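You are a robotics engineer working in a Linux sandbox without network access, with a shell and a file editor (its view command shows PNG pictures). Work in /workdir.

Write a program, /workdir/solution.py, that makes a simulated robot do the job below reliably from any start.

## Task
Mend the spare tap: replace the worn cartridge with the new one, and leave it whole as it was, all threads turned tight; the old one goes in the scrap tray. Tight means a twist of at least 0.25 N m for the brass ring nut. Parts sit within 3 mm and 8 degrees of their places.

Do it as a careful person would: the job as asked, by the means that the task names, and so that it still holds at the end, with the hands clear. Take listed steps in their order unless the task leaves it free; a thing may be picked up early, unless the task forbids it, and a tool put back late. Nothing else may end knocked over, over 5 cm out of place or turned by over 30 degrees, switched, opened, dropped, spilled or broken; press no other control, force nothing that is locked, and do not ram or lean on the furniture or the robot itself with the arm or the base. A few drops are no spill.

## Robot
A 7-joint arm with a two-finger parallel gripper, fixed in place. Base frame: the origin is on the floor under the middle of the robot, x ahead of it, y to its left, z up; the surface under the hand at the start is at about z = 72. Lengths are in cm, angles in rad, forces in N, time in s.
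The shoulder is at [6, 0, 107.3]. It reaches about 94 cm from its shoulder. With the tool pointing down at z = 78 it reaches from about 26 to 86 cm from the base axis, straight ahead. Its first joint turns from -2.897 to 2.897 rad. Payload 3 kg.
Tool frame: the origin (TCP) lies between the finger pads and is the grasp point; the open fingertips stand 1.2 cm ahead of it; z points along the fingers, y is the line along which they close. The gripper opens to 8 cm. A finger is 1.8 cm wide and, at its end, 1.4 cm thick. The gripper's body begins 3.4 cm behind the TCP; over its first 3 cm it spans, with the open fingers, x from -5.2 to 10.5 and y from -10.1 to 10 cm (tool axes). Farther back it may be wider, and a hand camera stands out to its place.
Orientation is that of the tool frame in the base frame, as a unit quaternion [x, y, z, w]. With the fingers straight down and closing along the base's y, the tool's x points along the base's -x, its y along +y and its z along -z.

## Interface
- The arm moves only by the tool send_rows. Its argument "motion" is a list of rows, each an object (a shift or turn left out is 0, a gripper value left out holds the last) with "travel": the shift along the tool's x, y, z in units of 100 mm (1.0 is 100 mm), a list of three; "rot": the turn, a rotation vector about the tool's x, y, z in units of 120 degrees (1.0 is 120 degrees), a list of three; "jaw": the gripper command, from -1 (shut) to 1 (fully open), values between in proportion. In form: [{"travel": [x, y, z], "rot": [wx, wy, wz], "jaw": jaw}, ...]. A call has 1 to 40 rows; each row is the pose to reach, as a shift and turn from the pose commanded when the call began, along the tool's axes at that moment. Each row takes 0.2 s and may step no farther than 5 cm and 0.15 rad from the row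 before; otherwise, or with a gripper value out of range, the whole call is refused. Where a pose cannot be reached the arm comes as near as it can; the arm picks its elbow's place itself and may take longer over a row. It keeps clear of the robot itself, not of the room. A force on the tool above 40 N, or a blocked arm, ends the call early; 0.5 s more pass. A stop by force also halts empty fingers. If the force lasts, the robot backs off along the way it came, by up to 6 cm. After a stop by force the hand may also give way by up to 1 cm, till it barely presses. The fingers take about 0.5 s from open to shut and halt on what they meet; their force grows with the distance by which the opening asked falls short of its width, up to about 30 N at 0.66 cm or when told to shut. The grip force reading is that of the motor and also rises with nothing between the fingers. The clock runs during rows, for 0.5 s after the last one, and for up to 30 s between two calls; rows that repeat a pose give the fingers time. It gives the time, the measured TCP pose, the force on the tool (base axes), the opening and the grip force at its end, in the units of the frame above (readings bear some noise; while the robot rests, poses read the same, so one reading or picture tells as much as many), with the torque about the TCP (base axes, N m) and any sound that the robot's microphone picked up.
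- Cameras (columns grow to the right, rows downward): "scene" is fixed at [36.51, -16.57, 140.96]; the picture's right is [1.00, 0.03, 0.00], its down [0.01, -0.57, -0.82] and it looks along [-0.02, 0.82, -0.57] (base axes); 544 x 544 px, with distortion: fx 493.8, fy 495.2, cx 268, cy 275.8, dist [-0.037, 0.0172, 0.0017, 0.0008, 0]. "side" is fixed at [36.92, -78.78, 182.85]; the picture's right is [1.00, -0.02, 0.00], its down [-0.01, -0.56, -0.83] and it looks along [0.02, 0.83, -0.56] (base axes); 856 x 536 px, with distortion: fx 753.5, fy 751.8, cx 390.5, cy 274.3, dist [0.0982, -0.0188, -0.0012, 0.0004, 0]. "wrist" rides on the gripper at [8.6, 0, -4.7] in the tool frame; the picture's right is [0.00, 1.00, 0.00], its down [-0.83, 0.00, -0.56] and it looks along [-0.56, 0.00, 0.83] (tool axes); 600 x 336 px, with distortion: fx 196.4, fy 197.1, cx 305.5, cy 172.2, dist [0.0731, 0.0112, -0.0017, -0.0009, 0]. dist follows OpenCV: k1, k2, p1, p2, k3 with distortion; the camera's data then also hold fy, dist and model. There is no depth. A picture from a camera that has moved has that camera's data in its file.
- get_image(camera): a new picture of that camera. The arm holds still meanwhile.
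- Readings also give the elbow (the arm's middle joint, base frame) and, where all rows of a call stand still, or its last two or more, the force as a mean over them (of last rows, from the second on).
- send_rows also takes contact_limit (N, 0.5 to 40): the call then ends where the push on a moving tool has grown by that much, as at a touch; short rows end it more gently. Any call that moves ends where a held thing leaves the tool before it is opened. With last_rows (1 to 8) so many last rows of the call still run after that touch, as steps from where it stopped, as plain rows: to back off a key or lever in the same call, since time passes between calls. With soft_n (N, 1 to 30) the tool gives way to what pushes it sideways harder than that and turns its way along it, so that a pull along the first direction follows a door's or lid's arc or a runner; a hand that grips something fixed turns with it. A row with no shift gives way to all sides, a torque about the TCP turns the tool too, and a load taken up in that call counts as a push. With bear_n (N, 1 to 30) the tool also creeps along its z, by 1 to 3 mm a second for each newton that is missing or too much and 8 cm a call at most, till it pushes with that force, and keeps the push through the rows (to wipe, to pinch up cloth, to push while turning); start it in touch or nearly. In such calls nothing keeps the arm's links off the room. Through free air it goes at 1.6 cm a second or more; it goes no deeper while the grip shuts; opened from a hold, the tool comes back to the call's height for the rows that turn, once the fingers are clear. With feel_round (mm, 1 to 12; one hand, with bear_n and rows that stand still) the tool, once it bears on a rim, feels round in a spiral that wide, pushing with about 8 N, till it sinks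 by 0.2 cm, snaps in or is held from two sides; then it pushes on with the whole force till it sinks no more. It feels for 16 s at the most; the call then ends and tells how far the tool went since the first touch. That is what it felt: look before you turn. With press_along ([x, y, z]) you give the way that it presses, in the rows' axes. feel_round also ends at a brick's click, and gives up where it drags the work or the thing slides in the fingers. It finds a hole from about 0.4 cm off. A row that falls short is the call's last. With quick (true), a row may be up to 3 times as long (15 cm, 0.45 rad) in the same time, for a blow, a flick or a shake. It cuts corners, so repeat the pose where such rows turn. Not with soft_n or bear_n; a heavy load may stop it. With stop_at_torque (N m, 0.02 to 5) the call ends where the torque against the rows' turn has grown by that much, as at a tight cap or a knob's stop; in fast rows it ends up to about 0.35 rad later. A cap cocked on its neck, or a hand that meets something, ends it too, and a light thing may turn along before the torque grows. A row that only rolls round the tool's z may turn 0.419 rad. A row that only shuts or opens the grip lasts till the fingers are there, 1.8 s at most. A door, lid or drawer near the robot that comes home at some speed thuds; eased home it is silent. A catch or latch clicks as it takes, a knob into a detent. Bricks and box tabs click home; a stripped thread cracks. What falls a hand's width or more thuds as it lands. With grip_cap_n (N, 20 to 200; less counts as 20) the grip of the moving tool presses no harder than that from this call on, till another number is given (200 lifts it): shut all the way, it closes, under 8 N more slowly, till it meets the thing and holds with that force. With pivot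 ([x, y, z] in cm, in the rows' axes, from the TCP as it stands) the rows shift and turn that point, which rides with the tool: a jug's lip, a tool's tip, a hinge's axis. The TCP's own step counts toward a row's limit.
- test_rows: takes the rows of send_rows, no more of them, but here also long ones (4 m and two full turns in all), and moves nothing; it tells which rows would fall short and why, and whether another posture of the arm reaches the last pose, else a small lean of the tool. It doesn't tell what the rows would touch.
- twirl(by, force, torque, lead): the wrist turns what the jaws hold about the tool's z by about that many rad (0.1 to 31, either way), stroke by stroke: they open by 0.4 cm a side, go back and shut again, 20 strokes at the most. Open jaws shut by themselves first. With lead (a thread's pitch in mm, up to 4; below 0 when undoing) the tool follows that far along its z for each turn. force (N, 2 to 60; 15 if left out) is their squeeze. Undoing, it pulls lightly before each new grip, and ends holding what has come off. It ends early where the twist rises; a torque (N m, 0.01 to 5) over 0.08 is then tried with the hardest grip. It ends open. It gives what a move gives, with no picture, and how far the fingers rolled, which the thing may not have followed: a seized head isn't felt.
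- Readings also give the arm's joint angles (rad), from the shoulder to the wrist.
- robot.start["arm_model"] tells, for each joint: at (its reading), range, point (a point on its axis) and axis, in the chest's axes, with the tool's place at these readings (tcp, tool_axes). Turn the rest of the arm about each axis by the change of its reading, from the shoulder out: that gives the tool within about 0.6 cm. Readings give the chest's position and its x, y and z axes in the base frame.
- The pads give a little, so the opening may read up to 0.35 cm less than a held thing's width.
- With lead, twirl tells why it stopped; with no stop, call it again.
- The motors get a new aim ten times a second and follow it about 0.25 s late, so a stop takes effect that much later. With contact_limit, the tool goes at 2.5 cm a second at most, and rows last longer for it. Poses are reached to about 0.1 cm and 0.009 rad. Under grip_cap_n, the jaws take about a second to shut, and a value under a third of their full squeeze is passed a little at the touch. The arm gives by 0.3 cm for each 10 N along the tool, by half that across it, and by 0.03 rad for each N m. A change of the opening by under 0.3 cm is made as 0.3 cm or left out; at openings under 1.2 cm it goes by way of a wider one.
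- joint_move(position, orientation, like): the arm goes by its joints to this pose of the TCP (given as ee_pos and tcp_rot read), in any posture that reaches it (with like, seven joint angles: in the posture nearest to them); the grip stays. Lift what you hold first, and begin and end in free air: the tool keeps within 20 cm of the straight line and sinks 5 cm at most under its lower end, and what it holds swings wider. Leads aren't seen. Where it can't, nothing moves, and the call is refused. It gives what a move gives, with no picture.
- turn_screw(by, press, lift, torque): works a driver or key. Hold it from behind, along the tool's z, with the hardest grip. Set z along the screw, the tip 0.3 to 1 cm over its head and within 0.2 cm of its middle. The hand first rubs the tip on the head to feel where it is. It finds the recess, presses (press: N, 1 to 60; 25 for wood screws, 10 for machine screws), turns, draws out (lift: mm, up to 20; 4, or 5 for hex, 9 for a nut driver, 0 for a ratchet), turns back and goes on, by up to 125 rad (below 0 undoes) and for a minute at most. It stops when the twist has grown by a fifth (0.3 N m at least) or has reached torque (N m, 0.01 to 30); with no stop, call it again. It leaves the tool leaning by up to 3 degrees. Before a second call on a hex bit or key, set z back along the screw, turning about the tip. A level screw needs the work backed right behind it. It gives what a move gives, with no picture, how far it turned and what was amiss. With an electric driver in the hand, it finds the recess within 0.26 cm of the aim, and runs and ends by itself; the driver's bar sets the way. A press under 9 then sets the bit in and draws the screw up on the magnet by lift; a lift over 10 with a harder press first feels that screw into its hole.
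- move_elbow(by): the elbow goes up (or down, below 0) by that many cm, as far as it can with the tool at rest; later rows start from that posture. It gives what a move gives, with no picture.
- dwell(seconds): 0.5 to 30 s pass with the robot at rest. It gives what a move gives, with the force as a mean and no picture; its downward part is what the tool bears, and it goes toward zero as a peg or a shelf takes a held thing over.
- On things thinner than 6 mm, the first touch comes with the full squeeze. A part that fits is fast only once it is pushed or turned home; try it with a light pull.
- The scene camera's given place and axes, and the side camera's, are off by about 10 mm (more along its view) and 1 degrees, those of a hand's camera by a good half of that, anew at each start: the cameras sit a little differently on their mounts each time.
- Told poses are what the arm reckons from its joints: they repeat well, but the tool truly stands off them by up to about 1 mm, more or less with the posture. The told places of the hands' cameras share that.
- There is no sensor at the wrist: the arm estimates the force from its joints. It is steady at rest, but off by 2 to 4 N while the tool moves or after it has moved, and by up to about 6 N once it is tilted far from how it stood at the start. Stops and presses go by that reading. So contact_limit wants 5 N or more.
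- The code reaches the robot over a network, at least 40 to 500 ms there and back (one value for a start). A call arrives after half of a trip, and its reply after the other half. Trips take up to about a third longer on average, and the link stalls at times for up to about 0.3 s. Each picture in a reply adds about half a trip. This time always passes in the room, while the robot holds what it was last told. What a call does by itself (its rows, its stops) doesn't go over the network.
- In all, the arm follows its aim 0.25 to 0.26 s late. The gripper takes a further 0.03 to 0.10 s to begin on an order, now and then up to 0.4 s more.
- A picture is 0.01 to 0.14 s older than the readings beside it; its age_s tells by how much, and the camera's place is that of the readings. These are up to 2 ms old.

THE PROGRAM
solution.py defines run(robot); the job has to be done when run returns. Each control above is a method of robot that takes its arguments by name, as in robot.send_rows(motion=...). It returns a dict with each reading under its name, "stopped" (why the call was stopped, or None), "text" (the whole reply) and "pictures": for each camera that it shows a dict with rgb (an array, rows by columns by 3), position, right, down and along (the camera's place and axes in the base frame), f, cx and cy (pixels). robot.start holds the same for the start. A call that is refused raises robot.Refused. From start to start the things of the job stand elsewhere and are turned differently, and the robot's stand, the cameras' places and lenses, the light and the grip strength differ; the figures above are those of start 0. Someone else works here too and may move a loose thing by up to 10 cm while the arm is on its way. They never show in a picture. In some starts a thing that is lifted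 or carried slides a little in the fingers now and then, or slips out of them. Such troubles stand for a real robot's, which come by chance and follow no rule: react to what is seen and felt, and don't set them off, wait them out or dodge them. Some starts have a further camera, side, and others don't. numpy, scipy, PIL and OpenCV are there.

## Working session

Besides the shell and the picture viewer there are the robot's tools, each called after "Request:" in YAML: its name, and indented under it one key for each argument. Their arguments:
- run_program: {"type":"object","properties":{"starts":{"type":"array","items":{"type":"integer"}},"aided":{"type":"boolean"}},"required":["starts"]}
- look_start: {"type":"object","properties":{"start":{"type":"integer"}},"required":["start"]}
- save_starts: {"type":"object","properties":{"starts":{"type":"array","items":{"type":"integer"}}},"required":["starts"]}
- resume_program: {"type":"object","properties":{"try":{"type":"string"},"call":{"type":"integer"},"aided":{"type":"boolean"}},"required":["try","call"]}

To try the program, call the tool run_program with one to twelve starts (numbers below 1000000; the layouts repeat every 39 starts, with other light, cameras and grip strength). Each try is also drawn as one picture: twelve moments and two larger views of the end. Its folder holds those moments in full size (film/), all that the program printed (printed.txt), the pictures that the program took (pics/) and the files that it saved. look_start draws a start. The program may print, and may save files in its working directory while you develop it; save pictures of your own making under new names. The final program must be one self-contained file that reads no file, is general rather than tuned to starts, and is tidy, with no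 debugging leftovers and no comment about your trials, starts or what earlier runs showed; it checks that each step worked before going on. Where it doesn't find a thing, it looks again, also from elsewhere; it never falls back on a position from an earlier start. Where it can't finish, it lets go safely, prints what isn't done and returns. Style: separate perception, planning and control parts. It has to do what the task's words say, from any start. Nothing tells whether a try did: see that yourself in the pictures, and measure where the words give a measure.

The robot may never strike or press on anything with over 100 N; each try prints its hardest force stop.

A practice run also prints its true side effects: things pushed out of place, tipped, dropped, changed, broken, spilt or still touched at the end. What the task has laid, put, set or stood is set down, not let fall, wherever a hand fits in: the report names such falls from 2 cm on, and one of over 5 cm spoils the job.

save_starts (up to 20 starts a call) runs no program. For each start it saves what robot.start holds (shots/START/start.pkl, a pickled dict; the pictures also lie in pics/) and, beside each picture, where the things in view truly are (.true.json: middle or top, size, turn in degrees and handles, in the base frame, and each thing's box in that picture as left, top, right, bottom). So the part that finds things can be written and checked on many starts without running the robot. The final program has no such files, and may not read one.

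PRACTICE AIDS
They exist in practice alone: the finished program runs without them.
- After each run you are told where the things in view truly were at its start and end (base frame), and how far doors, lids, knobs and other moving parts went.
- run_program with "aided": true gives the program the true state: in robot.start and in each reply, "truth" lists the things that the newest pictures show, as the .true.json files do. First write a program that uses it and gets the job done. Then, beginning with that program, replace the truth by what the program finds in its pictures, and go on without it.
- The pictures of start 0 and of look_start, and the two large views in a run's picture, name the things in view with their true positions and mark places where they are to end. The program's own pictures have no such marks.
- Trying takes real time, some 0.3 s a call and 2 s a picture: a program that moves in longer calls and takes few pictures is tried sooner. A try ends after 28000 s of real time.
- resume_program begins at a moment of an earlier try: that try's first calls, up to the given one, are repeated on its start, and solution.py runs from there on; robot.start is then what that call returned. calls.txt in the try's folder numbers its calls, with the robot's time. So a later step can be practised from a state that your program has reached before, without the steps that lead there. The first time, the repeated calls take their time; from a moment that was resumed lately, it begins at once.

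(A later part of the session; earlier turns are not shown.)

```bash
cd /workdir; ls; ls dev runs; cat dev/xlib.py; cat dev/mk.sh; cat dev/mont.py
```

```text
dev
pics
runs
shots
solution.py
start0
tmp_list.py
v
dev:
ba.py
e1.py
e10.py
e2.py
e3.py
e4.py
e5.py
e6.py
e7.py
e8.py
e9.py
fit0.py
mk.sh
mont.py
ov0.py
ov1.py
ov2.py
x0.npy
xlib.py

runs:
003_start0
004_start0
005_start0
006_start0
007_start0
008_start0
009_start0
010_start0
011_start0
012_start0
013_start0
import numpy as np, cv2, pickle, time
from scipy.spatial.transform import Rotation as Rot, Slerp
np.set_printoptions(precision=3, suppress=True, linewidth=160)

def down(az):
    """tool z down, tool x (camera side) at azimuth az (deg)"""
    a=np.radians(az)
    x=np.array([np.cos(a),np.sin(a),0]); z=np.array([0,0,-1.])
    return np.column_stack([x,np.cross(z,x),z])

class X:
    def __init__(s, robot):
        s.r=robot; s.last=robot.start; s.n=0
        s.sync(); s.truth={}; s.upd(robot.start); s.log=[]
    def sync(s):
        s.p=np.array(s.last['ee_pos'],float); s.R=Rot.from_quat(s.last['tcp_rot']).as_matrix()
    def upd(s,rep):
        if 'ee_pos' in rep: s.last=rep
        t=rep.get('truth')
        if t:
            if isinstance(t,dict): t=t.get('things',[])
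            for th in t: s.truth[th['name']]=th
    def show(s,tag=''):
        l=s.last
        R=Rot.from_quat(l['tcp_rot']).as_matrix()
        print(tag,'t',l['time_s'],'p',l['ee_pos'],'cmd',s.p,'az %.1f'%np.degrees(np.arctan2(R[1,0],R[0,0])),'F',l['ft_force'],'T',l['wrist_torque'],'w',l['gripper_width'],'g',l['grasp_force'],'stop',(l['stopped'] or '')[:60],[t for t in l['text'].split('\n')[7:] if not t.startswith(('joint','elbow','chest','stopped','mean'))])
    def rows(s,poses,jaw=None):
        out=[]
        for p,R in poses:
            row={'travel':(s.R.T@(p-s.p)/10).tolist(),'rot':(Rot.from_matrix(s.R.T@R).as_rotvec()/np.radians(120)).tolist()}
            if jaw is not None: row['jaw']=float(jaw)
            out.append(row)
        return out
    def move(s,p=None,R=None,w=None,step=4.0,rstep=0.14,hold=0,tag='',verbose=False,**kw):
        p=s.p.copy() if p is None else np.array(p,float); R=s.R if R is None else R
        rv=Rot.from_matrix(s.R.T@R).as_rotvec()
        n=max(1,int(np.ceil(max(np.linalg.norm(p-s.p)/step,np.linalg.norm(rv)/rstep))))
        poses=[(s.p+(p-s.p)*k/n, s.R@Rot.from_rotvec(rv*k/n).as_matrix()) for k in range(1,n+1)]
        poses+= [poses[-1]]*hold
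        jaw=None if w is None else np.clip(w/4-1,-1,1)
        for i in range(0,len(poses),40):
            ch=poses[i:i+40]
            rep=s.r.send_rows(motion=s.rows(ch,jaw),**kw)
            s.upd(rep)
            if rep['stopped'] or any(k in kw for k in('soft_n','bear_n')):
                s.sync()
                if rep['stopped']: break
            else: s.p,s.R=ch[-1]
        s.show(tag)
        if verbose: print(rep['text'], list(rep.keys()), list(rep.get('pictures',{})))
        return rep
    def pic(s,cam='wrist',name=None):
        rep=s.r.get_image(camera=cam); s.upd(rep)
        pc=rep['pictures'][cam]
        name=name or 'p%02d'%s.n; s.n+=1
        pickle.dump({'pic':pc,'ee':s.last['ee_pos'],'q':s.last['tcp_rot'],'truth':rep.get('truth')},open(f'{name}_{cam}.pkl','wb'))
        cv2.imwrite(f'{name}_{cam}.png',pc['rgb'][...,::-1])
        return rep
    def call(s,name,**kw):
        rep=getattr(s.r,name)(**kw); s.upd(rep); s.sync(); print(name,kw); print(rep['text']); return rep
#!/bin/bash
cat /workdir/dev/xlib.py /workdir/dev/$1 > /workdir/solution.py
import sys, cv2, numpy as np
# mont.py out cols scale [crop x0,y0,x1,y1|-] files...
out,cols,sc,crop=sys.argv[1],int(sys.argv[2]),float(sys.argv[3]),sys.argv[4]
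ims=[]
for f in sys.argv[5:]:
    im=cv2.imread(f)
    if crop!='-':
        x0,y0,x1,y1=map(int,crop.split(',')); im=im[y0:y1,x0:x1]
    im=cv2.resize(im,None,fx=sc,fy=sc,interpolation=cv2.INTER_CUBIC if sc>1 else cv2.INTER_AREA)
    cv2.putText(im,'/'.join(f.split('/')[-2:])[-30:],(3,14),0,0.45,(0,255,255),1)
    ims.append(im)
h=max(i.shape[0] for i in ims); w=max(i.shape[1] for i in ims)
ims=[cv2.copyMakeBorder(i,0,h-i.shape[0],0,w-i.shape[1],0) for i in ims]
while len(ims)%cols: ims.append(np.zeros_like(ims[0]))
cv2.imwrite(out,np.vstack([np.hstack(ims[i:i+cols]) for i in range(0,len(ims),cols)]))
```

```bash
cd /workdir; cat dev/fit0.py; cat dev/ov1.py; cat shots/0/pics/*wrist*.true.json | head -150
```

```text
import numpy as np, cv2, pickle, glob, sys
from scipy.spatial.transform import Rotation as Rot
from scipy.optimize import least_squares
from scipy.ndimage import map_coordinates, gaussian_filter1d
np.set_printoptions(precision=3, suppress=True, linewidth=160)
Z=np.array([0,0,1.])
def rz(a): return Rot.from_rotvec([0,0,a]).as_matrix()
class View:
    def __init__(s,p):
        s.img=p['rgb'].astype(np.float32); s.p0=np.array(p['position'])
        R=np.column_stack([p['right'],p['down'],p['along']]); u,_,vt=np.linalg.svd(R); s.R0=u@vt
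        s.f=np.array([p['f'],p['fy']]); s.c=np.array([p['cx'],p['cy']]); s.k=np.array(p['dist']); s.set(np.zeros(6))
    def set(s,d):
        s.p=s.p0+s.R0@d[:3]; s.R=s.R0@Rot.from_rotvec(d[3:6]).as_matrix()
    def proj(s,P):
        q=(P-s.p)@s.R; z=np.maximum(q[...,2],1e-2); x=q[...,0]/z; y=q[...,1]/z; r=x*x+y*y
        k1,k2,p1,p2,k3=s.k; g=1+r*(k1+r*(k2+r*k3))
        return np.stack([x*g+2*p1*x*y+p2*(r+2*x*x), y*g+p1*(r+2*y*y)+2*p2*x*y],-1)*s.f+s.c
    def ray(s,px):
        K=np.array([[s.f[0],0,s.c[0]],[0,s.f[1],s.c[1]],[0,0,1]])
        n=cv2.undistortPointsIter(np.array(px,float).reshape(-1,1,2),K,s.k,None,None,(3,50,1e-9))[:,0]
        return np.c_[n,np.ones(len(n))]@s.R.T
    def sample(s,px):
        return cv2.remap(s.img,px[...,0].astype(np.float32),px[...,1].astype(np.float32),cv2.INTER_CUBIC,borderMode=cv2.BORDER_REPLICATE)
def box(u0,u1,v0,v1,z0,z1,C,corner,rt,rb,n=30):
    t=(np.arange(n)+.5)/n
    us=u0+corner+(u1-u0-2*corner)*t; vs=v0+corner+(v1-v0-2*corner)*t; o=np.ones(n)
    P=np.vstack([np.c_[us,o*v0],np.c_[o*u1,vs],np.c_[us,o*v1],np.c_[o*u0,vs]])
    M=np.repeat([[0,-1,0],[1,0,0],[0,1,0],[-1,0,0]],n,0).astype(float)
    P=np.c_[P,np.zeros(4*n)]
    front=((C-P)*M).sum(1)>0
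    r=np.where(front,rb,rt)[:,None]
    P=P-r*M; P[:,2]=np.where(front,z0+rb,z1-rt)
    T=np.cross(Z,M); N=np.cross(T,P-C); N/=np.linalg.norm(N,axis=1)[:,None]; N*=np.sign((N*M).sum(1))[:,None]
    return P+r*N,T,N
def green(c): return (c[...,1]-c[...,0])/(c[...,1]+c[...,0]+10)
def search(v,P,T,N,reach,sign):
    q=v.proj(P); t=v.proj(P+0.01*T)-q; t/=np.linalg.norm(t,axis=1)[:,None]+1e-12; n=np.c_[t[:,1],-t[:,0]]
    n*=np.sign(((v.proj(P+0.01*N)-q)*n).sum(1))[:,None]
    s=np.arange(-reach-3,reach+3.01,0.5)
    pr=sum(v.sample(q[:,None]+s[None,:,None]*n[:,None]+k*t[:,None]) for k in(-1,0,1))/3
    g=sign*gaussian_filter1d(pr[...,0],1.5,axis=1,order=1)*2
    gi,go=green(pr[:,:-12]),green(pr[:,12:])
    good=(gi>0.04)&(go<-0.02) if sign>0 else (go>0.04)&(gi<-0.08)
    sc=np.where(good,g[:,6:-6],0); i=sc.argmax(1)+6; a=np.arange(len(q))
    l,m,r=g[a,i-1],g[a,i],g[a,i+1]
    ok=(sc.max(1)>5)&(m>=l)&(m>=r)&(q>reach+4).all(1)&(q<np.array(v.img.shape[1::-1])-reach-5).all(1)&(((P-v.p)@v.R[:,2])>1)
    off=s[i]+0.5*(l-r)/(2*(l-2*m+r)-1e-9)
    return ok,q+off[:,None]*n,n
def models(x,v):
    out=[]
    for pose,args,sign in [(x[6:10],lambda C:box(-26,26,-12,12,-1,0,C,2.5,x[17],x[18],40),1),(np.r_[x[10:12],x[8],x[12]],lambda C:box(-x[13],x[13],-x[14],x[14],0,x[15],C,0.5,x[16],x[19],30),-1)]:
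        R=rz(pose[3]); P,T,N=args((v.p-pose[:3])@R); out.append((P@R.T+pose[:3],T@R.T,N@R.T,sign))
    return out
def calib(V,x,free,verbose=True):
    for reach in [8,5,3,2]:
        M=[]
        for v in V:
            v.set(x[:6]); M.append([search(v,P,T,N,reach,sg) for P,T,N,sg in models(x,v)])
        def res(y):
            xx=x.copy(); xx[free]=y; o=[]
            for v,m in zip(V,M):
                v.set(xx[:6])
                for (P,T,N,sg),(ok,q,n) in zip(models(xx,v),m): o.append(((v.proj(P[ok])-q[ok])*n[ok]).sum(1))
            res.parts=o
            return np.concatenate(o)
        x[free]=least_squares(res,x[free],loss='cauchy',f_scale=reach/6).x; r=res(x[free])
    if verbose:
        print(len(r),np.median(abs(r)),'he',x[:3],np.degrees(x[3:6]),'mat',x[6:9],np.degrees(x[9]),'block',x[10:12],np.degrees(x[12]),x[13:])
        print(np.array([np.sqrt(np.mean(np.minimum(p**2,1))) if len(p) else 0 for p in res.parts]))
    return x
if __name__=='__main__':
    files=sorted(glob.glob('/workdir/runs/003_start0/p*_wrist.pkl'))
    V=[View(pickle.load(open(f,'rb'))['pic']) for f in files]
    a=-np.pi/4
    x=np.array([0.05,0,-0.45,-0.003,0.008,0, 42.1,59.0,73,a, 42.1,59.0,a, 8.5,6,3.5,0.1,0.1,0.1,0.1])
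    x=calib(V,x,[0,1,2,3,4,5,6,7,9,10,11,12,13,14,15])
    x=calib(V,x,[0,1,2,3,4,5,6,7,9,10,11,12,13,14,15,16,17,18,19])
    np.save('x0.npy',x)
from fit0 import *
x=np.load('x0.npy')
def ld(f):
    v=View(pickle.load(open('/workdir/runs/'+f+'_wrist.pkl','rb'))['pic']); v.set(x[:6]); return v
def draw(v,c,circles,half=55,S=6,zc=2,lines=[],gain=1.5):
    q=v.proj(c+zc*Z); x0,y0=(q-half).astype(int)
    M=np.array([[S,0,-x0*S+(S-1)/2],[0,S,-y0*S+(S-1)/2]])
    im=cv2.warpAffine(v.img[...,::-1],M,(2*half*S,2*half*S),flags=cv2.INTER_CUBIC); im=np.clip(im*gain,0,255).astype(np.uint8)
    a=np.linspace(0,2*np.pi,40,endpoint=False)
    pts=[c+np.c_[r*np.cos(a),r*np.sin(a),0*a+z] for r,z in circles]+[c+np.linspace(A,B,8) for A,B in lines]
    for P in pts:
        for p in v.proj(P)@M[:,:2].T+M[:,2]: cv2.circle(im,tuple(np.round(p).astype(int).tolist()),1,(0,255,255),-1)
    return im
if __name__=='__main__':
    c=np.array([27.27,68.13,73]); R=rz(np.radians(-5)); sq=[R@np.array([a,b,6.9]) for a,b in[(.45,.45),(.45,-.45),(-.45,-.45),(-.45,.45)]]
    L=[(sq[i],sq[i-1]) for i in range(4)]
    ci=[(1.75,0),(1.75,3.6),(1.2,3.6),(1.2,5.0)]
    ims=[draw(ld(f),c,ci,half=h,S=S,zc=4,lines=L) for f,h,S in [('007_start0/p00',80,4),('003_start0/p08',53,6),('003_start0/p10',53,6),('004_start0/p15',80,4),('003_start0/p09',40,8),('003_start0/p06',40,8)]]
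    ims=[cv2.resize(i,(640,640)) for i in ims]
    cv2.imwrite('../v/m.png',np.vstack([np.hstack(ims[:3]),np.hstack(ims[3:])]))
{"time_s": 0.0, "things": [{"name": "new cartridge", "centre": [27.2, 68.1, 76.5], "size": [3.5, 3.7, 6.9], "yaw": -5.0, "tilt": 0, "foot_top_z": [73.0, 79.9], "box": [362, 185, 381, 210]}, {"name": "chrome dome", "centre": [40.7, 60.5, 85.5], "size": [5.5, 5.5, 2.6], "yaw": -45.0, "tilt": 0, "foot_top_z": [84.2, 86.8], "box": [330, 253, 354, 273]}, {"name": "chrome lever", "centre": [43.5, 57.6, 89.0], "size": [12.5, 4.4, 4.3], "yaw": -45.0, "tilt": 0, "foot_top_z": [86.8, 91.2], "box": [311, 265, 354, 307]}, {"name": "scrap tray", "top": [51.6, 41.0, 73.4], "size": [9.8, 8.8], "yaw": -45.0}]}
```

View /workdir/start0/pics/000_scene.png

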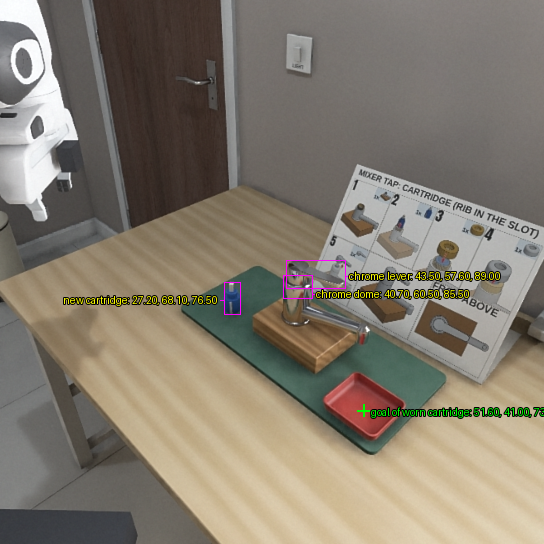

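```bash
cd /workdir; for i in 4 5 6 7 8 9 10; do echo "--- e$i"; cat dev/e$i.py; done; ls runs/008_start0 runs/007_start0
```

```text
--- e4
U=np.array([1,-1,0])/2**.5; V=np.array([1,1,0])/2**.5; Z=np.array([0,0,1.])
def run(robot):
    x=X(robot)
    c=np.array([40.7,60.5,0])
    P=lambda u,v,z: c+u*U+v*V+z*Z
    x.move(P(0,0,93),step=1); x.pic()
    x.move(P(0,0,97),down(330)); x.move(P(0,0,97),down(225))
    x.move(P(-22,-20,97)); x.move(P(-22,-20,76)); x.pic()
    x.move(P(-22,-20,72),step=0.5,contact_limit=6)
    x.move(w=8,hold=3)
    x.move(P(-22,-20,82)); x.pic()
    x.move(P(-22,-20,97)); x.move(P(0,0,97)); x.pic()
    x.move(P(0,0,91)); x.pic()
    x.move(P(0,0,87.0),hold=2); x.pic()
    x.move(w=0,hold=4)
    for z in [87.2,87.4,87.6,88,89,90]:
        x.move(P(0,0,z),step=0.2 if z<88.1 else 1,hold=2,tag='pull')
    x.pic()
    x.move(P(0,0,97)); x.pic(); print(x.truth['worn cartridge'])
    x.move(P(21.5,-6,97)); x.move(P(21.5,-6,81)); x.pic()
    x.move(P(21.5,-6,77),step=0.5,contact_limit=6)
    x.move(w=5,hold=3)
    x.move(P(21.5,-6,88),w=5); x.pic(); print(x.truth['worn cartridge'])
    x.move(P(21.5,-6,97),w=8); x.move(P(0,0,97)); x.pic()
    x.move(P(0,0,90)); x.pic()
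    x.move(P(0,4,90)); x.pic()
    x.move(P(0,8,90)); x.pic()
    x.move(P(0,0,90))
    x.move(P(0,0,90),down(315)); x.pic()
    x.move(P(0,0,90),down(45)); x.pic()
    x.move(P(0,0,90),down(315));x.move(P(0,0,90),down(225))
    x.move(P(0,0,97))
    print(x.truth)
--- e5
U=np.array([1,-1,0])/2**.5; V=np.array([1,1,0])/2**.5; Z=np.array([0,0,1.])
def fine(x,p,R=None,n=2):
    x.sync(); x.move(p,R,hold=1)
    for i in range(n):
        x.sync()
        if np.linalg.norm(x.p-p)<0.03: break
        x.move(p,R,hold=1,tag='  fix')
def run(robot):
    x=X(robot)
    c=np.array([40.7,60.5,0])
    P=lambda u,v,z: c+u*U+v*V+z*Z
    n=np.array([27.2,68.1,0])
    fine(x,n+97*Z,down(265),0); fine(x,n+84*Z,down(265),0); fine(x,n+78.1*Z,down(265)); x.pic()
    x.move(w=0,hold=4); x.pic()
    x.move(n+94*Z); fine(x,P(0,0,94),down(225)); x.pic(); print(x.truth['new cartridge'])
    fine(x,P(0,0,91.2),down(225)); x.pic()
    x.move(P(0,0,86.8),step=0.3,contact_limit=6,tag='insert'); x.pic(); print(x.truth['new cartridge'])
    x.move(x.p-0.3*Z,step=0.1,hold=2,tag='push'); x.pic(); print(x.truth['new cartridge'])
    x.move(w=8,hold=3); x.move(P(0,0,97)); x.pic(); print(x.truth['new cartridge'])
    n=np.array([11.0,62.1,0])
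    fine(x,n+97*Z,down(225),0); fine(x,n+80*Z,down(225),0); fine(x,n+73.7*Z,down(225)); 
    x.move(w=0,hold=4); x.pic()
    x.move(n+94*Z); fine(x,P(0,0,94),down(225)); x.pic(); print(x.truth['brass ring nut'])
    fine(x,P(0,0,89),down(225)); x.pic()
    x.move(P(0,0,85.8),step=0.3,contact_limit=6,tag='nut'); x.pic(); print(x.truth['brass ring nut'])
    x.call('twirl',by=31,force=20,lead=2,torque=0.35); x.pic(); print(x.truth['brass ring nut'])
--- e6
U=np.array([1,-1,0])/2**.5; V=np.array([1,1,0])/2**.5; Z=np.array([0,0,1.])
def fine(x,p,R=None,n=0):
    x.sync(); x.move(p,R,hold=1)
def run(robot):
    x=X(robot)
    c=np.array([40.65,60.45,0])
    P=lambda u,v,z: c+u*U+v*V+z*Z
    x.move(P(0,0,86.0),hold=1)
    r=x.call('twirl',by=10,force=20,lead=2,torque=0.35); print(r['stopped']); x.pic(); print(x.truth['brass ring nut'])
    r=x.call('twirl',by=3,force=30,lead=2,torque=0.35); print(r['stopped']); x.pic(); print(x.truth['brass ring nut'])
    x.move(w=8,hold=2); x.move(P(0,0,97)); x.move(P(0,0,97),down(170)); x.move(P(0,0,97),down(225))
    n=np.array([18.0,54.9,0])
    fine(x,n+97*Z,down(225),0); fine(x,n+80*Z,down(225),0); fine(x,n+73.9*Z,down(225)); 
    x.move(w=0,hold=4); x.pic()
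    x.move(n+94*Z); fine(x,P(0,0,94),down(225)); x.pic(); print(x.truth['chrome dome'])
    fine(x,P(0,0,89),down(225)); x.pic()
    x.move(P(0,0,85.8),step=0.3,contact_limit=6,tag='dome'); x.pic(); print(x.truth['chrome dome'])
    for i in range(6):
        x.move(x.p-0.15*Z,step=0.1,hold=2,tag='push'); print(x.truth['chrome dome']['foot_top_z'])
    x.move(w=8,hold=3); x.move(P(0,0,97)); x.pic(); print(x.truth['chrome dome'])
    n=np.array([29.4,43.4,0])-4.05*U
    fine(x,n+97*Z,down(135),0); fine(x,n+82*Z,down(135),0); x.pic(); fine(x,n+74.3*Z,down(135)); 
    x.move(w=0,hold=4); x.pic()
    x.move(n+96*Z); fine(x,P(0,0,96),down(135)); x.pic(); print(x.truth['chrome lever'])
    fine(x,P(0,0,92.2),down(135)); x.pic()
    x.move(P(0,0,88.8),step=0.3,contact_limit=6,tag='lever'); x.pic(); print(x.truth['chrome lever'])
    for i in range(6):
        x.move(x.p-0.15*Z,step=0.1,hold=2,tag='push'); print(x.truth['chrome lever']['foot_top_z'])
    x.move(w=8,hold=3); x.move(P(0,0,100)); x.pic(); print(x.truth['chrome lever'])
--- e7
U=np.array([1,-1,0])/2**.5; V=np.array([1,1,0])/2**.5; Z=np.array([0,0,1.])
def run(robot):
    x=X(robot)
    c=np.array([40.7,60.5,0])
    P=lambda u,v,z: c+u*U+v*V+z*Z
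    show=x.show
    def trial(u,v,a):
        x.show=lambda t='':None
        x.move(P(u,v,93),down(225+a)); 
        x.move(P(u,v,91.4),down(225+a),step=0.4); x.sync()
        r=x.move(P(u,v,89.4),down(225+a),step=0.25,contact_limit=6)
        m=np.array(x.last['ee_pos'])-c
        x.move(hold=2); F=np.array(x.last['ft_force'])
        t=x.truth['new cartridge']
        print('aim',(u,v,a),'at u %.2f v %.2f z %.2f'%(m@U,m@V,m[2]),'stop',bool(r['stopped']),'Fuvz %.1f %.1f %.1f'%(F@U,F@V,F[2]),t['centre'],t['yaw'],t['tilt'])
        x.move(x.p+1.5*Z)
    for v in [-0.2,-0.1,-0.3,-0.4,0,-0.5]: trial(0,v,0)
    for u in [0.1,-0.1,0.2,-0.2,0.3,-0.3]: trial(u,-0.2,0)
    for a in [3,-3,6,-6,9,-9,13,-13]: trial(0,-0.2,a)
    trial(0,-0.2,0)
    x.pic()
--- e8
U=np.array([1,-1,0])/2**.5; V=np.array([1,1,0])/2**.5; Z=np.array([0,0,1.])
def run(robot):
    x=X(robot)
    c=np.array([40.63,60.43,0])
    P=lambda u,v,z: c+u*U+v*V+z*Z
    n=np.array([27.2,68.1,0])
    x.move(n+97*Z,down(269),w=4); x.move(n+84*Z); x.sync(); x.move(n+79.4*Z,down(269),step=1,hold=1); x.pic()
    x.move(w=0,hold=4); x.pic()
    x.move(n+95*Z); x.move(P(0,0,95),down(225),hold=1); x.pic(); print(x.truth['new cartridge'])
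    x.show=lambda t='':None
    def trial(u,v,a,mode):
        x.move(P(u,v,94),down(225+a)); 
        x.move(P(u,v,92.7),down(225+a),step=0.4); x.sync()
        if mode=='plain':
            r=x.move(P(u,v,90.9),down(225+a),step=0.2,contact_limit=8)
        elif mode=='soft':
            x.move(P(u,v,92.2),down(225+a),step=0.2)
            r=x.move(P(u,v,91.5),down(225+a),step=0.07,hold=4,soft_n=2)
        elif mode=='rigid':
            x.move(P(u,v,92.2),down(225+a),step=0.2)
            r=x.move(P(u,v,91.6),down(225+a),step=0.1,hold=2)
        m=np.array(x.last['ee_pos'])-c
        F=np.array(x.last['ft_force'])
        t=x.truth['new cartridge']
        print(mode,'aim',(u,v,a),'at u %.2f v %.2f z %.2f'%(m@U,m@V,m[2]),'stop',bool(r['stopped']),'Fuvz %.1f %.1f %.1f'%(F@U,F@V,F[2]),t['centre'],t['yaw'],t['tilt'])
        x.move(x.p+1.5*Z)
    for v in [-0.1,0,-0.2,0.1,-0.3]: trial(0,v,0,'rigid')
    for u in [0.1,-0.1,0.2,-0.2]: trial(u,-0.1,0,'rigid')
    for a in [3,-3,6,-6,10,-10]: trial(0,-0.1,a,'rigid')
    for v in [0.1,-0.3]: trial(0,v,0,'soft')
    for u in [0.2,-0.2]: trial(u,-0.1,0,'soft')
    for v in [0.1,-0.3]: trial(0,v,0,'plain')
    x.pic()
--- e9
U=np.array([1,-1,0])/2**.5; V=np.array([1,1,0])/2**.5; Z=np.array([0,0,1.])
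def run(robot):
    x=X(robot)
    c=np.array([40.58,60.38,0])
    P=lambda u,v,z: c+u*U+v*V+z*Z
    x.show=lambda t='':None
    def trial(u,v,a,fr=4):
        x.move(P(u,v,94),down(225+a)); 
        x.move(P(u,v,92.1),down(225+a),step=0.4); x.sync()
        t0=x.last['time_s']
        r=x.move(hold=3,bear_n=8,feel_round=fr)
        m=np.array(x.last['ee_pos'])-c
        F=np.array(x.last['ft_force'])
        t=x.truth['new cartridge']
        print('aim',(u,v,a),'dt %.0f at u %.2f v %.2f z %.2f'%(x.last['time_s']-t0,m@U,m@V,m[2]),'az %.1f'%np.degrees(np.arctan2(x.R[1,0],x.R[0,0])),'Fuvz %.1f %.1f %.1f'%(F@U,F@V,F[2]),t['centre'],t['yaw'],t['tilt'],[t for t in r['text'].split('\n')[7:] if not t.startswith(('joint','elbow','chest','mean'))])
        x.move(np.r_[x.p[:2],93],step=1)
    for v in [0,0.15,-0.15,0.3,-0.3]: trial(0,v,0)
    for u in [0.2,-0.3]: trial(u,0,0)
    for a in [3,-3,6,-6,10,-10]: trial(0,0,a)
    x.pic()
--- e10
U=np.array([1,-1,0])/2**.5; V=np.array([1,1,0])/2**.5; Z=np.array([0,0,1.])
def run(robot):
    x=X(robot)
    c=np.array([40.65,60.45,0])
    P=lambda u,v,z: c+u*U+v*V+z*Z
    x.show=lambda t='':None
    x.move(P(0,0,86.0),down(200),w=7); x.move(P(0,0,86.0),down(330),hold=1)
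    x.move(w=0,hold=3)
    def step(a):
        x.move(R=down(a),hold=2)
        R=Rot.from_quat(x.last['tcp_rot']).as_matrix(); t=x.truth
        print(a,'az %.1f'%(np.degrees(np.arctan2(R[1,0],R[0,0]))%360),'Tz',x.last['wrist_torque'][2],'F',x.last['ft_force'],'nut',t['brass ring nut']['yaw'],'tap',t['spare tap']['yaw'],x.last['stopped'],[t for t in x.last['text'].split('\n')[7:] if not t.startswith(('joint','elbow','chest','mean'))])
    a=330
    while a>125:
        a-=20 if a>200 else 4
        step(a); x.r.get_image(camera='wrist') if 0 else None
        if abs(x.last['wrist_torque'][2])>0.9: break
    x.pic(); print(x.truth['brass ring nut'],x.truth['spare tap'])
    for k in range(10):
        a+=1 if k<5 else 4
        step(a)
runs/007_start0:
calls.txt
film
film.png
p00_wrist.pkl
p00_wrist.png
p01_wrist.pkl
p01_wrist.png
p02_wrist.pkl
p02_wrist.png
p03_wrist.pkl
p03_wrist.png
p04_wrist.pkl
p04_wrist.png
p05_wrist.pkl
p05_wrist.png
p06_wrist.pkl
p06_wrist.png
p07_wrist.pkl
p07_wrist.png
p08_wrist.pkl
p08_wrist.png
p09_wrist.pkl
p09_wrist.png
p10_wrist.pkl
p10_wrist.png
p11_wrist.pkl
p11_wrist.png
pics
printed.txt
solution.py

runs/008_start0:
calls.txt
film
film.png
p00_wrist.pkl
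p00_wrist.png
p01_wrist.pkl
p01_wrist.png
p02_wrist.pkl
p02_wrist.png
p03_wrist.pkl
p03_wrist.png
p04_wrist.pkl
p04_wrist.png
p05_wrist.pkl
p05_wrist.png
p06_wrist.pkl
p06_wrist.png
p07_wrist.pkl
p07_wrist.png
p08_wrist.pkl
p08_wrist.png
p09_wrist.pkl
p09_wrist.png
p10_wrist.pkl
p10_wrist.png
p11_wrist.pkl
p11_wrist.png
p12_wrist.pkl
p12_wrist.png
pics
printed.txt
solution.py
```

```bash
cd /workdir; python3 dev/mont.py v/m.png 5 0.62 - $(for i in $(seq 0 19); do echo shots/$i/pics/000_scene.png; done); python3 dev/mont.py v/m2.png 5 0.62 - $(for i in $(seq 20 39); do echo shots/$i/pics/000_scene.png; done)
```

```text
(no output)
```

View /workdir/v/m.png

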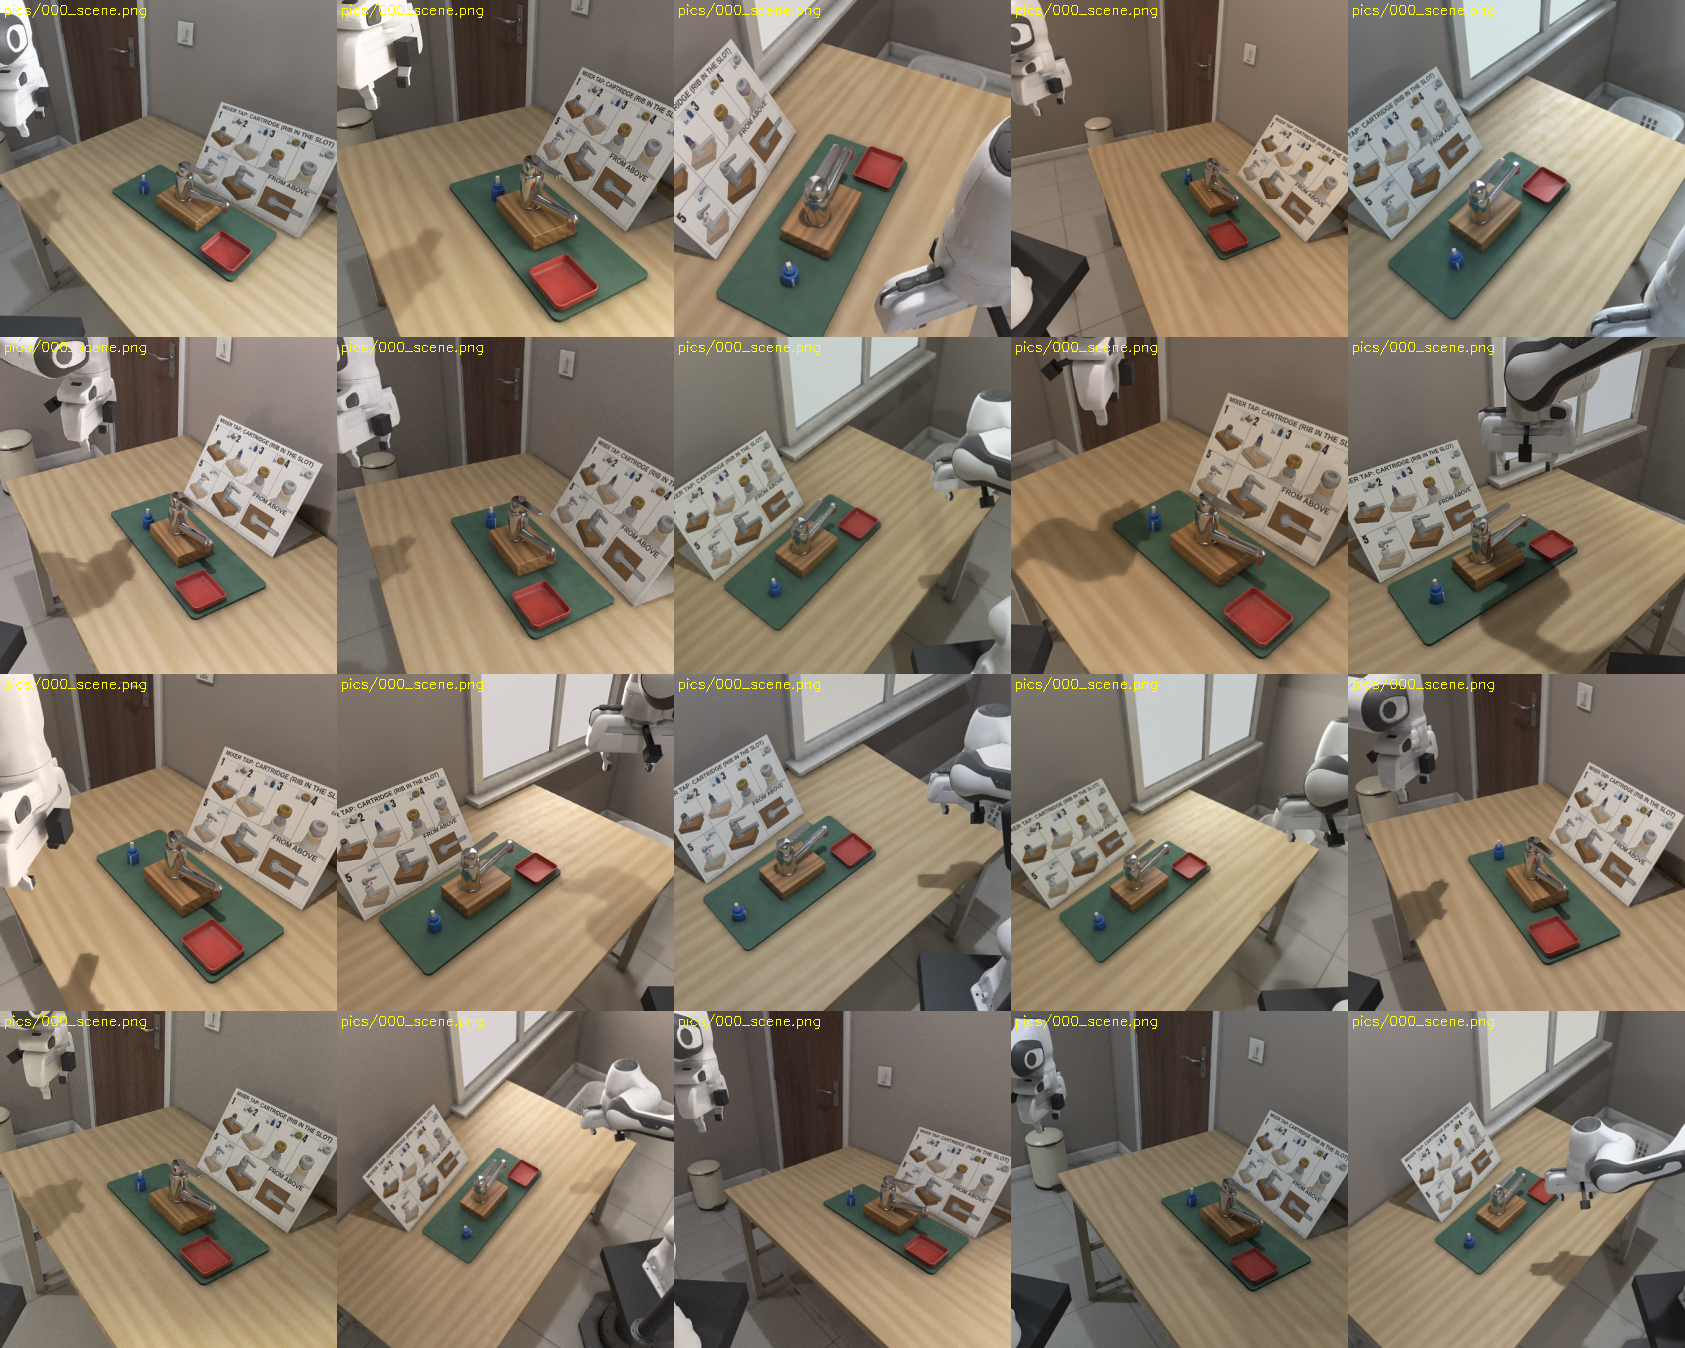

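```bash
cd /workdir; python3 dev/mont.py v/m.png 3 1 - $(ls runs/003_start0/p*_wrist.png | head -12); cat dev/e1.py; cat runs/008_start0/printed.txt | cut -c1-260 | tail -40
```

```text
def run(robot):
    x=X(robot)
    print(robot.start.get('truth'))
    print([a for a in dir(robot) if not a.startswith('_')])
    c=np.array(x.truth['chrome dome']['centre']); 
    x.move([c[0]-8,c[1]-8,105],down(225),verbose=True)
    r=x.pic(); print(r['text'], list(r.keys()))
    for az in [225,270,315,180,135]:
        x.move([c[0],c[1],100],down(az))
        x.pic()
    x.move([c[0],c[1],100],down(225))
    x.move([c[0],c[1],94],down(225)); x.pic()
    x.move([c[0],c[1],100],down(225))
    d=np.array([-1,-1,0])/2**.5
    x.move(np.array([c[0],c[1],100])+d*10,down(225))
    x.move(np.array([c[0],c[1],90])+d*10,down(225)); x.pic()
    x.move(np.array([c[0],c[1],84])+d*10,down(225)); x.pic()
    x.move(np.array([c[0],c[1],100])+d*10,down(225))
    n=np.array(x.truth['new cartridge']['centre'])
    x.move([n[0],n[1],100],down(225))
    x.move([n[0],n[1],85],down(225)); x.pic()
    x.move([n[0],n[1],82],down(265)); x.pic()
    x.move([n[0],n[1],100],down(225))
    print(x.truth)
push t 428.3 p [40.62, 60.48, 86.21] cmd [40.61 60.53 86.07] az -134.9 F [0.9, 0.6, 4.4] T [0.01, 0.07, -0.21] w 5.43 g 30.5 stop None
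[84.3, 86.9]
push t 429.8 p [40.64, 60.5, 86.2] cmd [40.61 60.53 85.92] az -134.9 F [0.3, -0.3, 7.8] T [0.0, 0.07, -0.21] w 5.43 g 29.8 stop None
[84.3, 86.9]
push t 431.2 p [40.66, 60.54, 86.2] cmd [40.61 60.53 85.77] az -134.9 F [0.1, -0.7, 9.6] T [-0.01, 0.08, -0.2] w 5.43 g 29.7 stop None
[84.3, 86.9]
push t 432.7 p [40.66, 60.54, 86.19] cmd [40.61 60.53 85.62] az -134.9 F [-0.6, -0.4, 12.9] T [-0.04, 0.07, -0.23] w 5.43 g 30.3 stop None
[84.3, 86.9]
push t 434.1 p [40.67, 60.55, 86.18] cmd [40.61 60.53 85.47] az -134.9 F [-1.1, -1.0, 14.7] T [-0.03, 0.07, -0.21] w 5.43 g 30.4 stop None
[84.3, 86.9]
push t 435.6 p [40.67, 60.56, 86.17] cmd [40.61 60.53 85.32] az -134.9 F [-1.9, -2.5, 18.3] T [-0.07, 0.08, -0.22] w 5.43 g 30.1 stop None
[84.3, 86.9]
 t 438.1 p [40.66, 60.53, 86.22] cmd [40.61 60.53 85.32] az -134.9 F [0.4, 0.8, 1.7] T [-0.03, 0.08, -0.25] w 8.02 g 0.1 stop None
 t 439.3 p [40.66, 60.38, 96.98] cmd [40.65 60.45 97.  ] az -134.8 F [1.1, 1.5, -0.1] T [-0.26, 0.02, -0.09] w 8.02 g 0.1 stop None
{'name': 'chrome dome', 'centre': [40.6, 60.5, 85.6], 'size': [5.5, 5.5, 2.6], 'yaw': -45.0, 'tilt': 0, 'foot_top_z': [84.3, 86.9]}
 t 442.8 p [26.51, 46.31, 97.11] cmd [26.536 46.264 97.   ] az 134.8 F [1.8, 1.3, 2.1] T [-0.09, 0.19, 0.03] w 8.02 g 0.1 stop None
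 t 444.5 p [26.61, 46.23, 81.91] cmd [26.536 46.264 82.   ] az 134.8 F [0.0, -0.3, 1.2] T [-0.01, -0.01, -0.09] w 8.02 g 0.1 stop None
 t 445.9 p [26.52, 46.27, 74.43] cmd [26.536 46.264 74.3  ] az 135.3 F [0.3, 0.4, 1.6] T [-0.06, 0.12, -0.02] w 8.02 g 0.0 stop None
 t 448.0 p [26.52, 46.27, 74.35] cmd [26.536 46.264 74.3  ] az 135.2 F [-0.3, 1.1, 0.7] T [-0.23, 0.01, -0.02] w 0.3 g 31.0 stop None
 t 450.1 p [26.52, 46.18, 96.05] cmd [26.536 46.264 96.   ] az 135.3 F [1.0, 2.0, -1.0] T [-0.25, 0.09, -0.11] w 0.3 g 29.7 stop None
 t 452.1 p [40.68, 60.52, 95.96] cmd [40.65 60.45 96.  ] az 134.8 F [1.7, 0.2, -0.7] T [-0.17, 0.1, -0.19] w 0.3 g 29.6 stop None
{'name': 'chrome lever', 'centre': [37.2, 63.8, 95.8], 'size': [12.5, 4.4, 4.3], 'yaw': -43.0, 'tilt': 0, 'foot_top_z': [93.6, 98.0]}
 t 453.4 p [40.67, 60.45, 92.18] cmd [40.65 60.45 92.2 ] az 135.3 F [0.5, 1.5, 0.0] T [-0.23, 0.1, 0.06] w 0.27 g 30.5 stop None
lever t 456.1 p [40.68, 60.45, 90.35] cmd [40.68 60.45 90.35] az 135.3 F [0.0, 1.1, 2.5] T [-0.12, -0.19, -0.11] w 0.27 g 30.1 stop stopped in row 9: the force on the tool changed by as much as was asked; the commanded pose now lies on the row's line, as far a
{'name': 'chrome lever', 'centre': [37.2, 63.7, 90.1], 'size': [12.5, 4.4, 4.3], 'yaw': -43.0, 'tilt': 1, 'foot_top_z': [87.9, 92.4]}
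push t 457.8 p [40.68, 60.45, 90.34] cmd [40.68 60.45 90.2 ] az 135.3 F [0.2, 1.3, 4.8] T [-0.11, -0.18, -0.11] w 0.27 g 30.1 stop None
[87.9, 92.4]
push t 459.3 p [40.68, 60.45, 90.33] cmd [40.68 60.45 90.05] az 135.3 F [-0.6, 0.0, 8.3] T [-0.14, -0.19, -0.11] w 0.27 g 30.1 stop None
[87.8, 92.4]
push t 460.7 p [40.69, 60.46, 90.32] cmd [40.68 60.45 89.9 ] az 135.3 F [-1.1, -0.6, 10.0] T [-0.14, -0.18, -0.11] w 0.27 g 29.8 stop None
[87.8, 92.4]
push t 462.2 p [40.69, 60.47, 90.31] cmd [40.68 60.45 89.75] az 135.3 F [-1.4, -1.2, 11.7] T [-0.15, -0.17, -0.11] w 0.27 g 29.5 stop None
[87.8, 92.4]
push t 463.6 p [40.69, 60.48, 90.3] cmd [40.68 60.45 89.6 ] az 135.2 F [-0.6, -2.0, 14.9] T [-0.17, -0.19, -0.1] w 0.27 g 30.3 stop None
[87.7, 92.4]
push t 465.2 p [40.71, 60.5, 90.3] cmd [40.68 60.45 89.45] az 135.2 F [-2.4, -3.0, 16.7] T [-0.19, -0.15, -0.13] w 0.27 g 30.6 stop None
[87.7, 92.4]
 t 468.4 p [40.68, 60.46, 90.34] cmd [40.68 60.45 89.45] az 135.3 F [0.0, 1.4, 2.2] T [-0.1, -0.17, -0.03] w 7.98 g 0.1 stop None
 t 469.6 p [40.59, 60.42, 99.97] cmd [ 40.65  60.45 100.  ] az 135.2 F [0.2, -0.5, -0.2] T [0.06, 0.04, -0.03] w 7.98 g 0.0 stop None
{'name': 'chrome lever', 'centre': [35.4, 76.8, 74.5], 'size': [12.5, 4.4, 4.3], 'yaw': 55.0, 'tilt': 176, 'foot_top_z': [71.9, 77.2]}
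```

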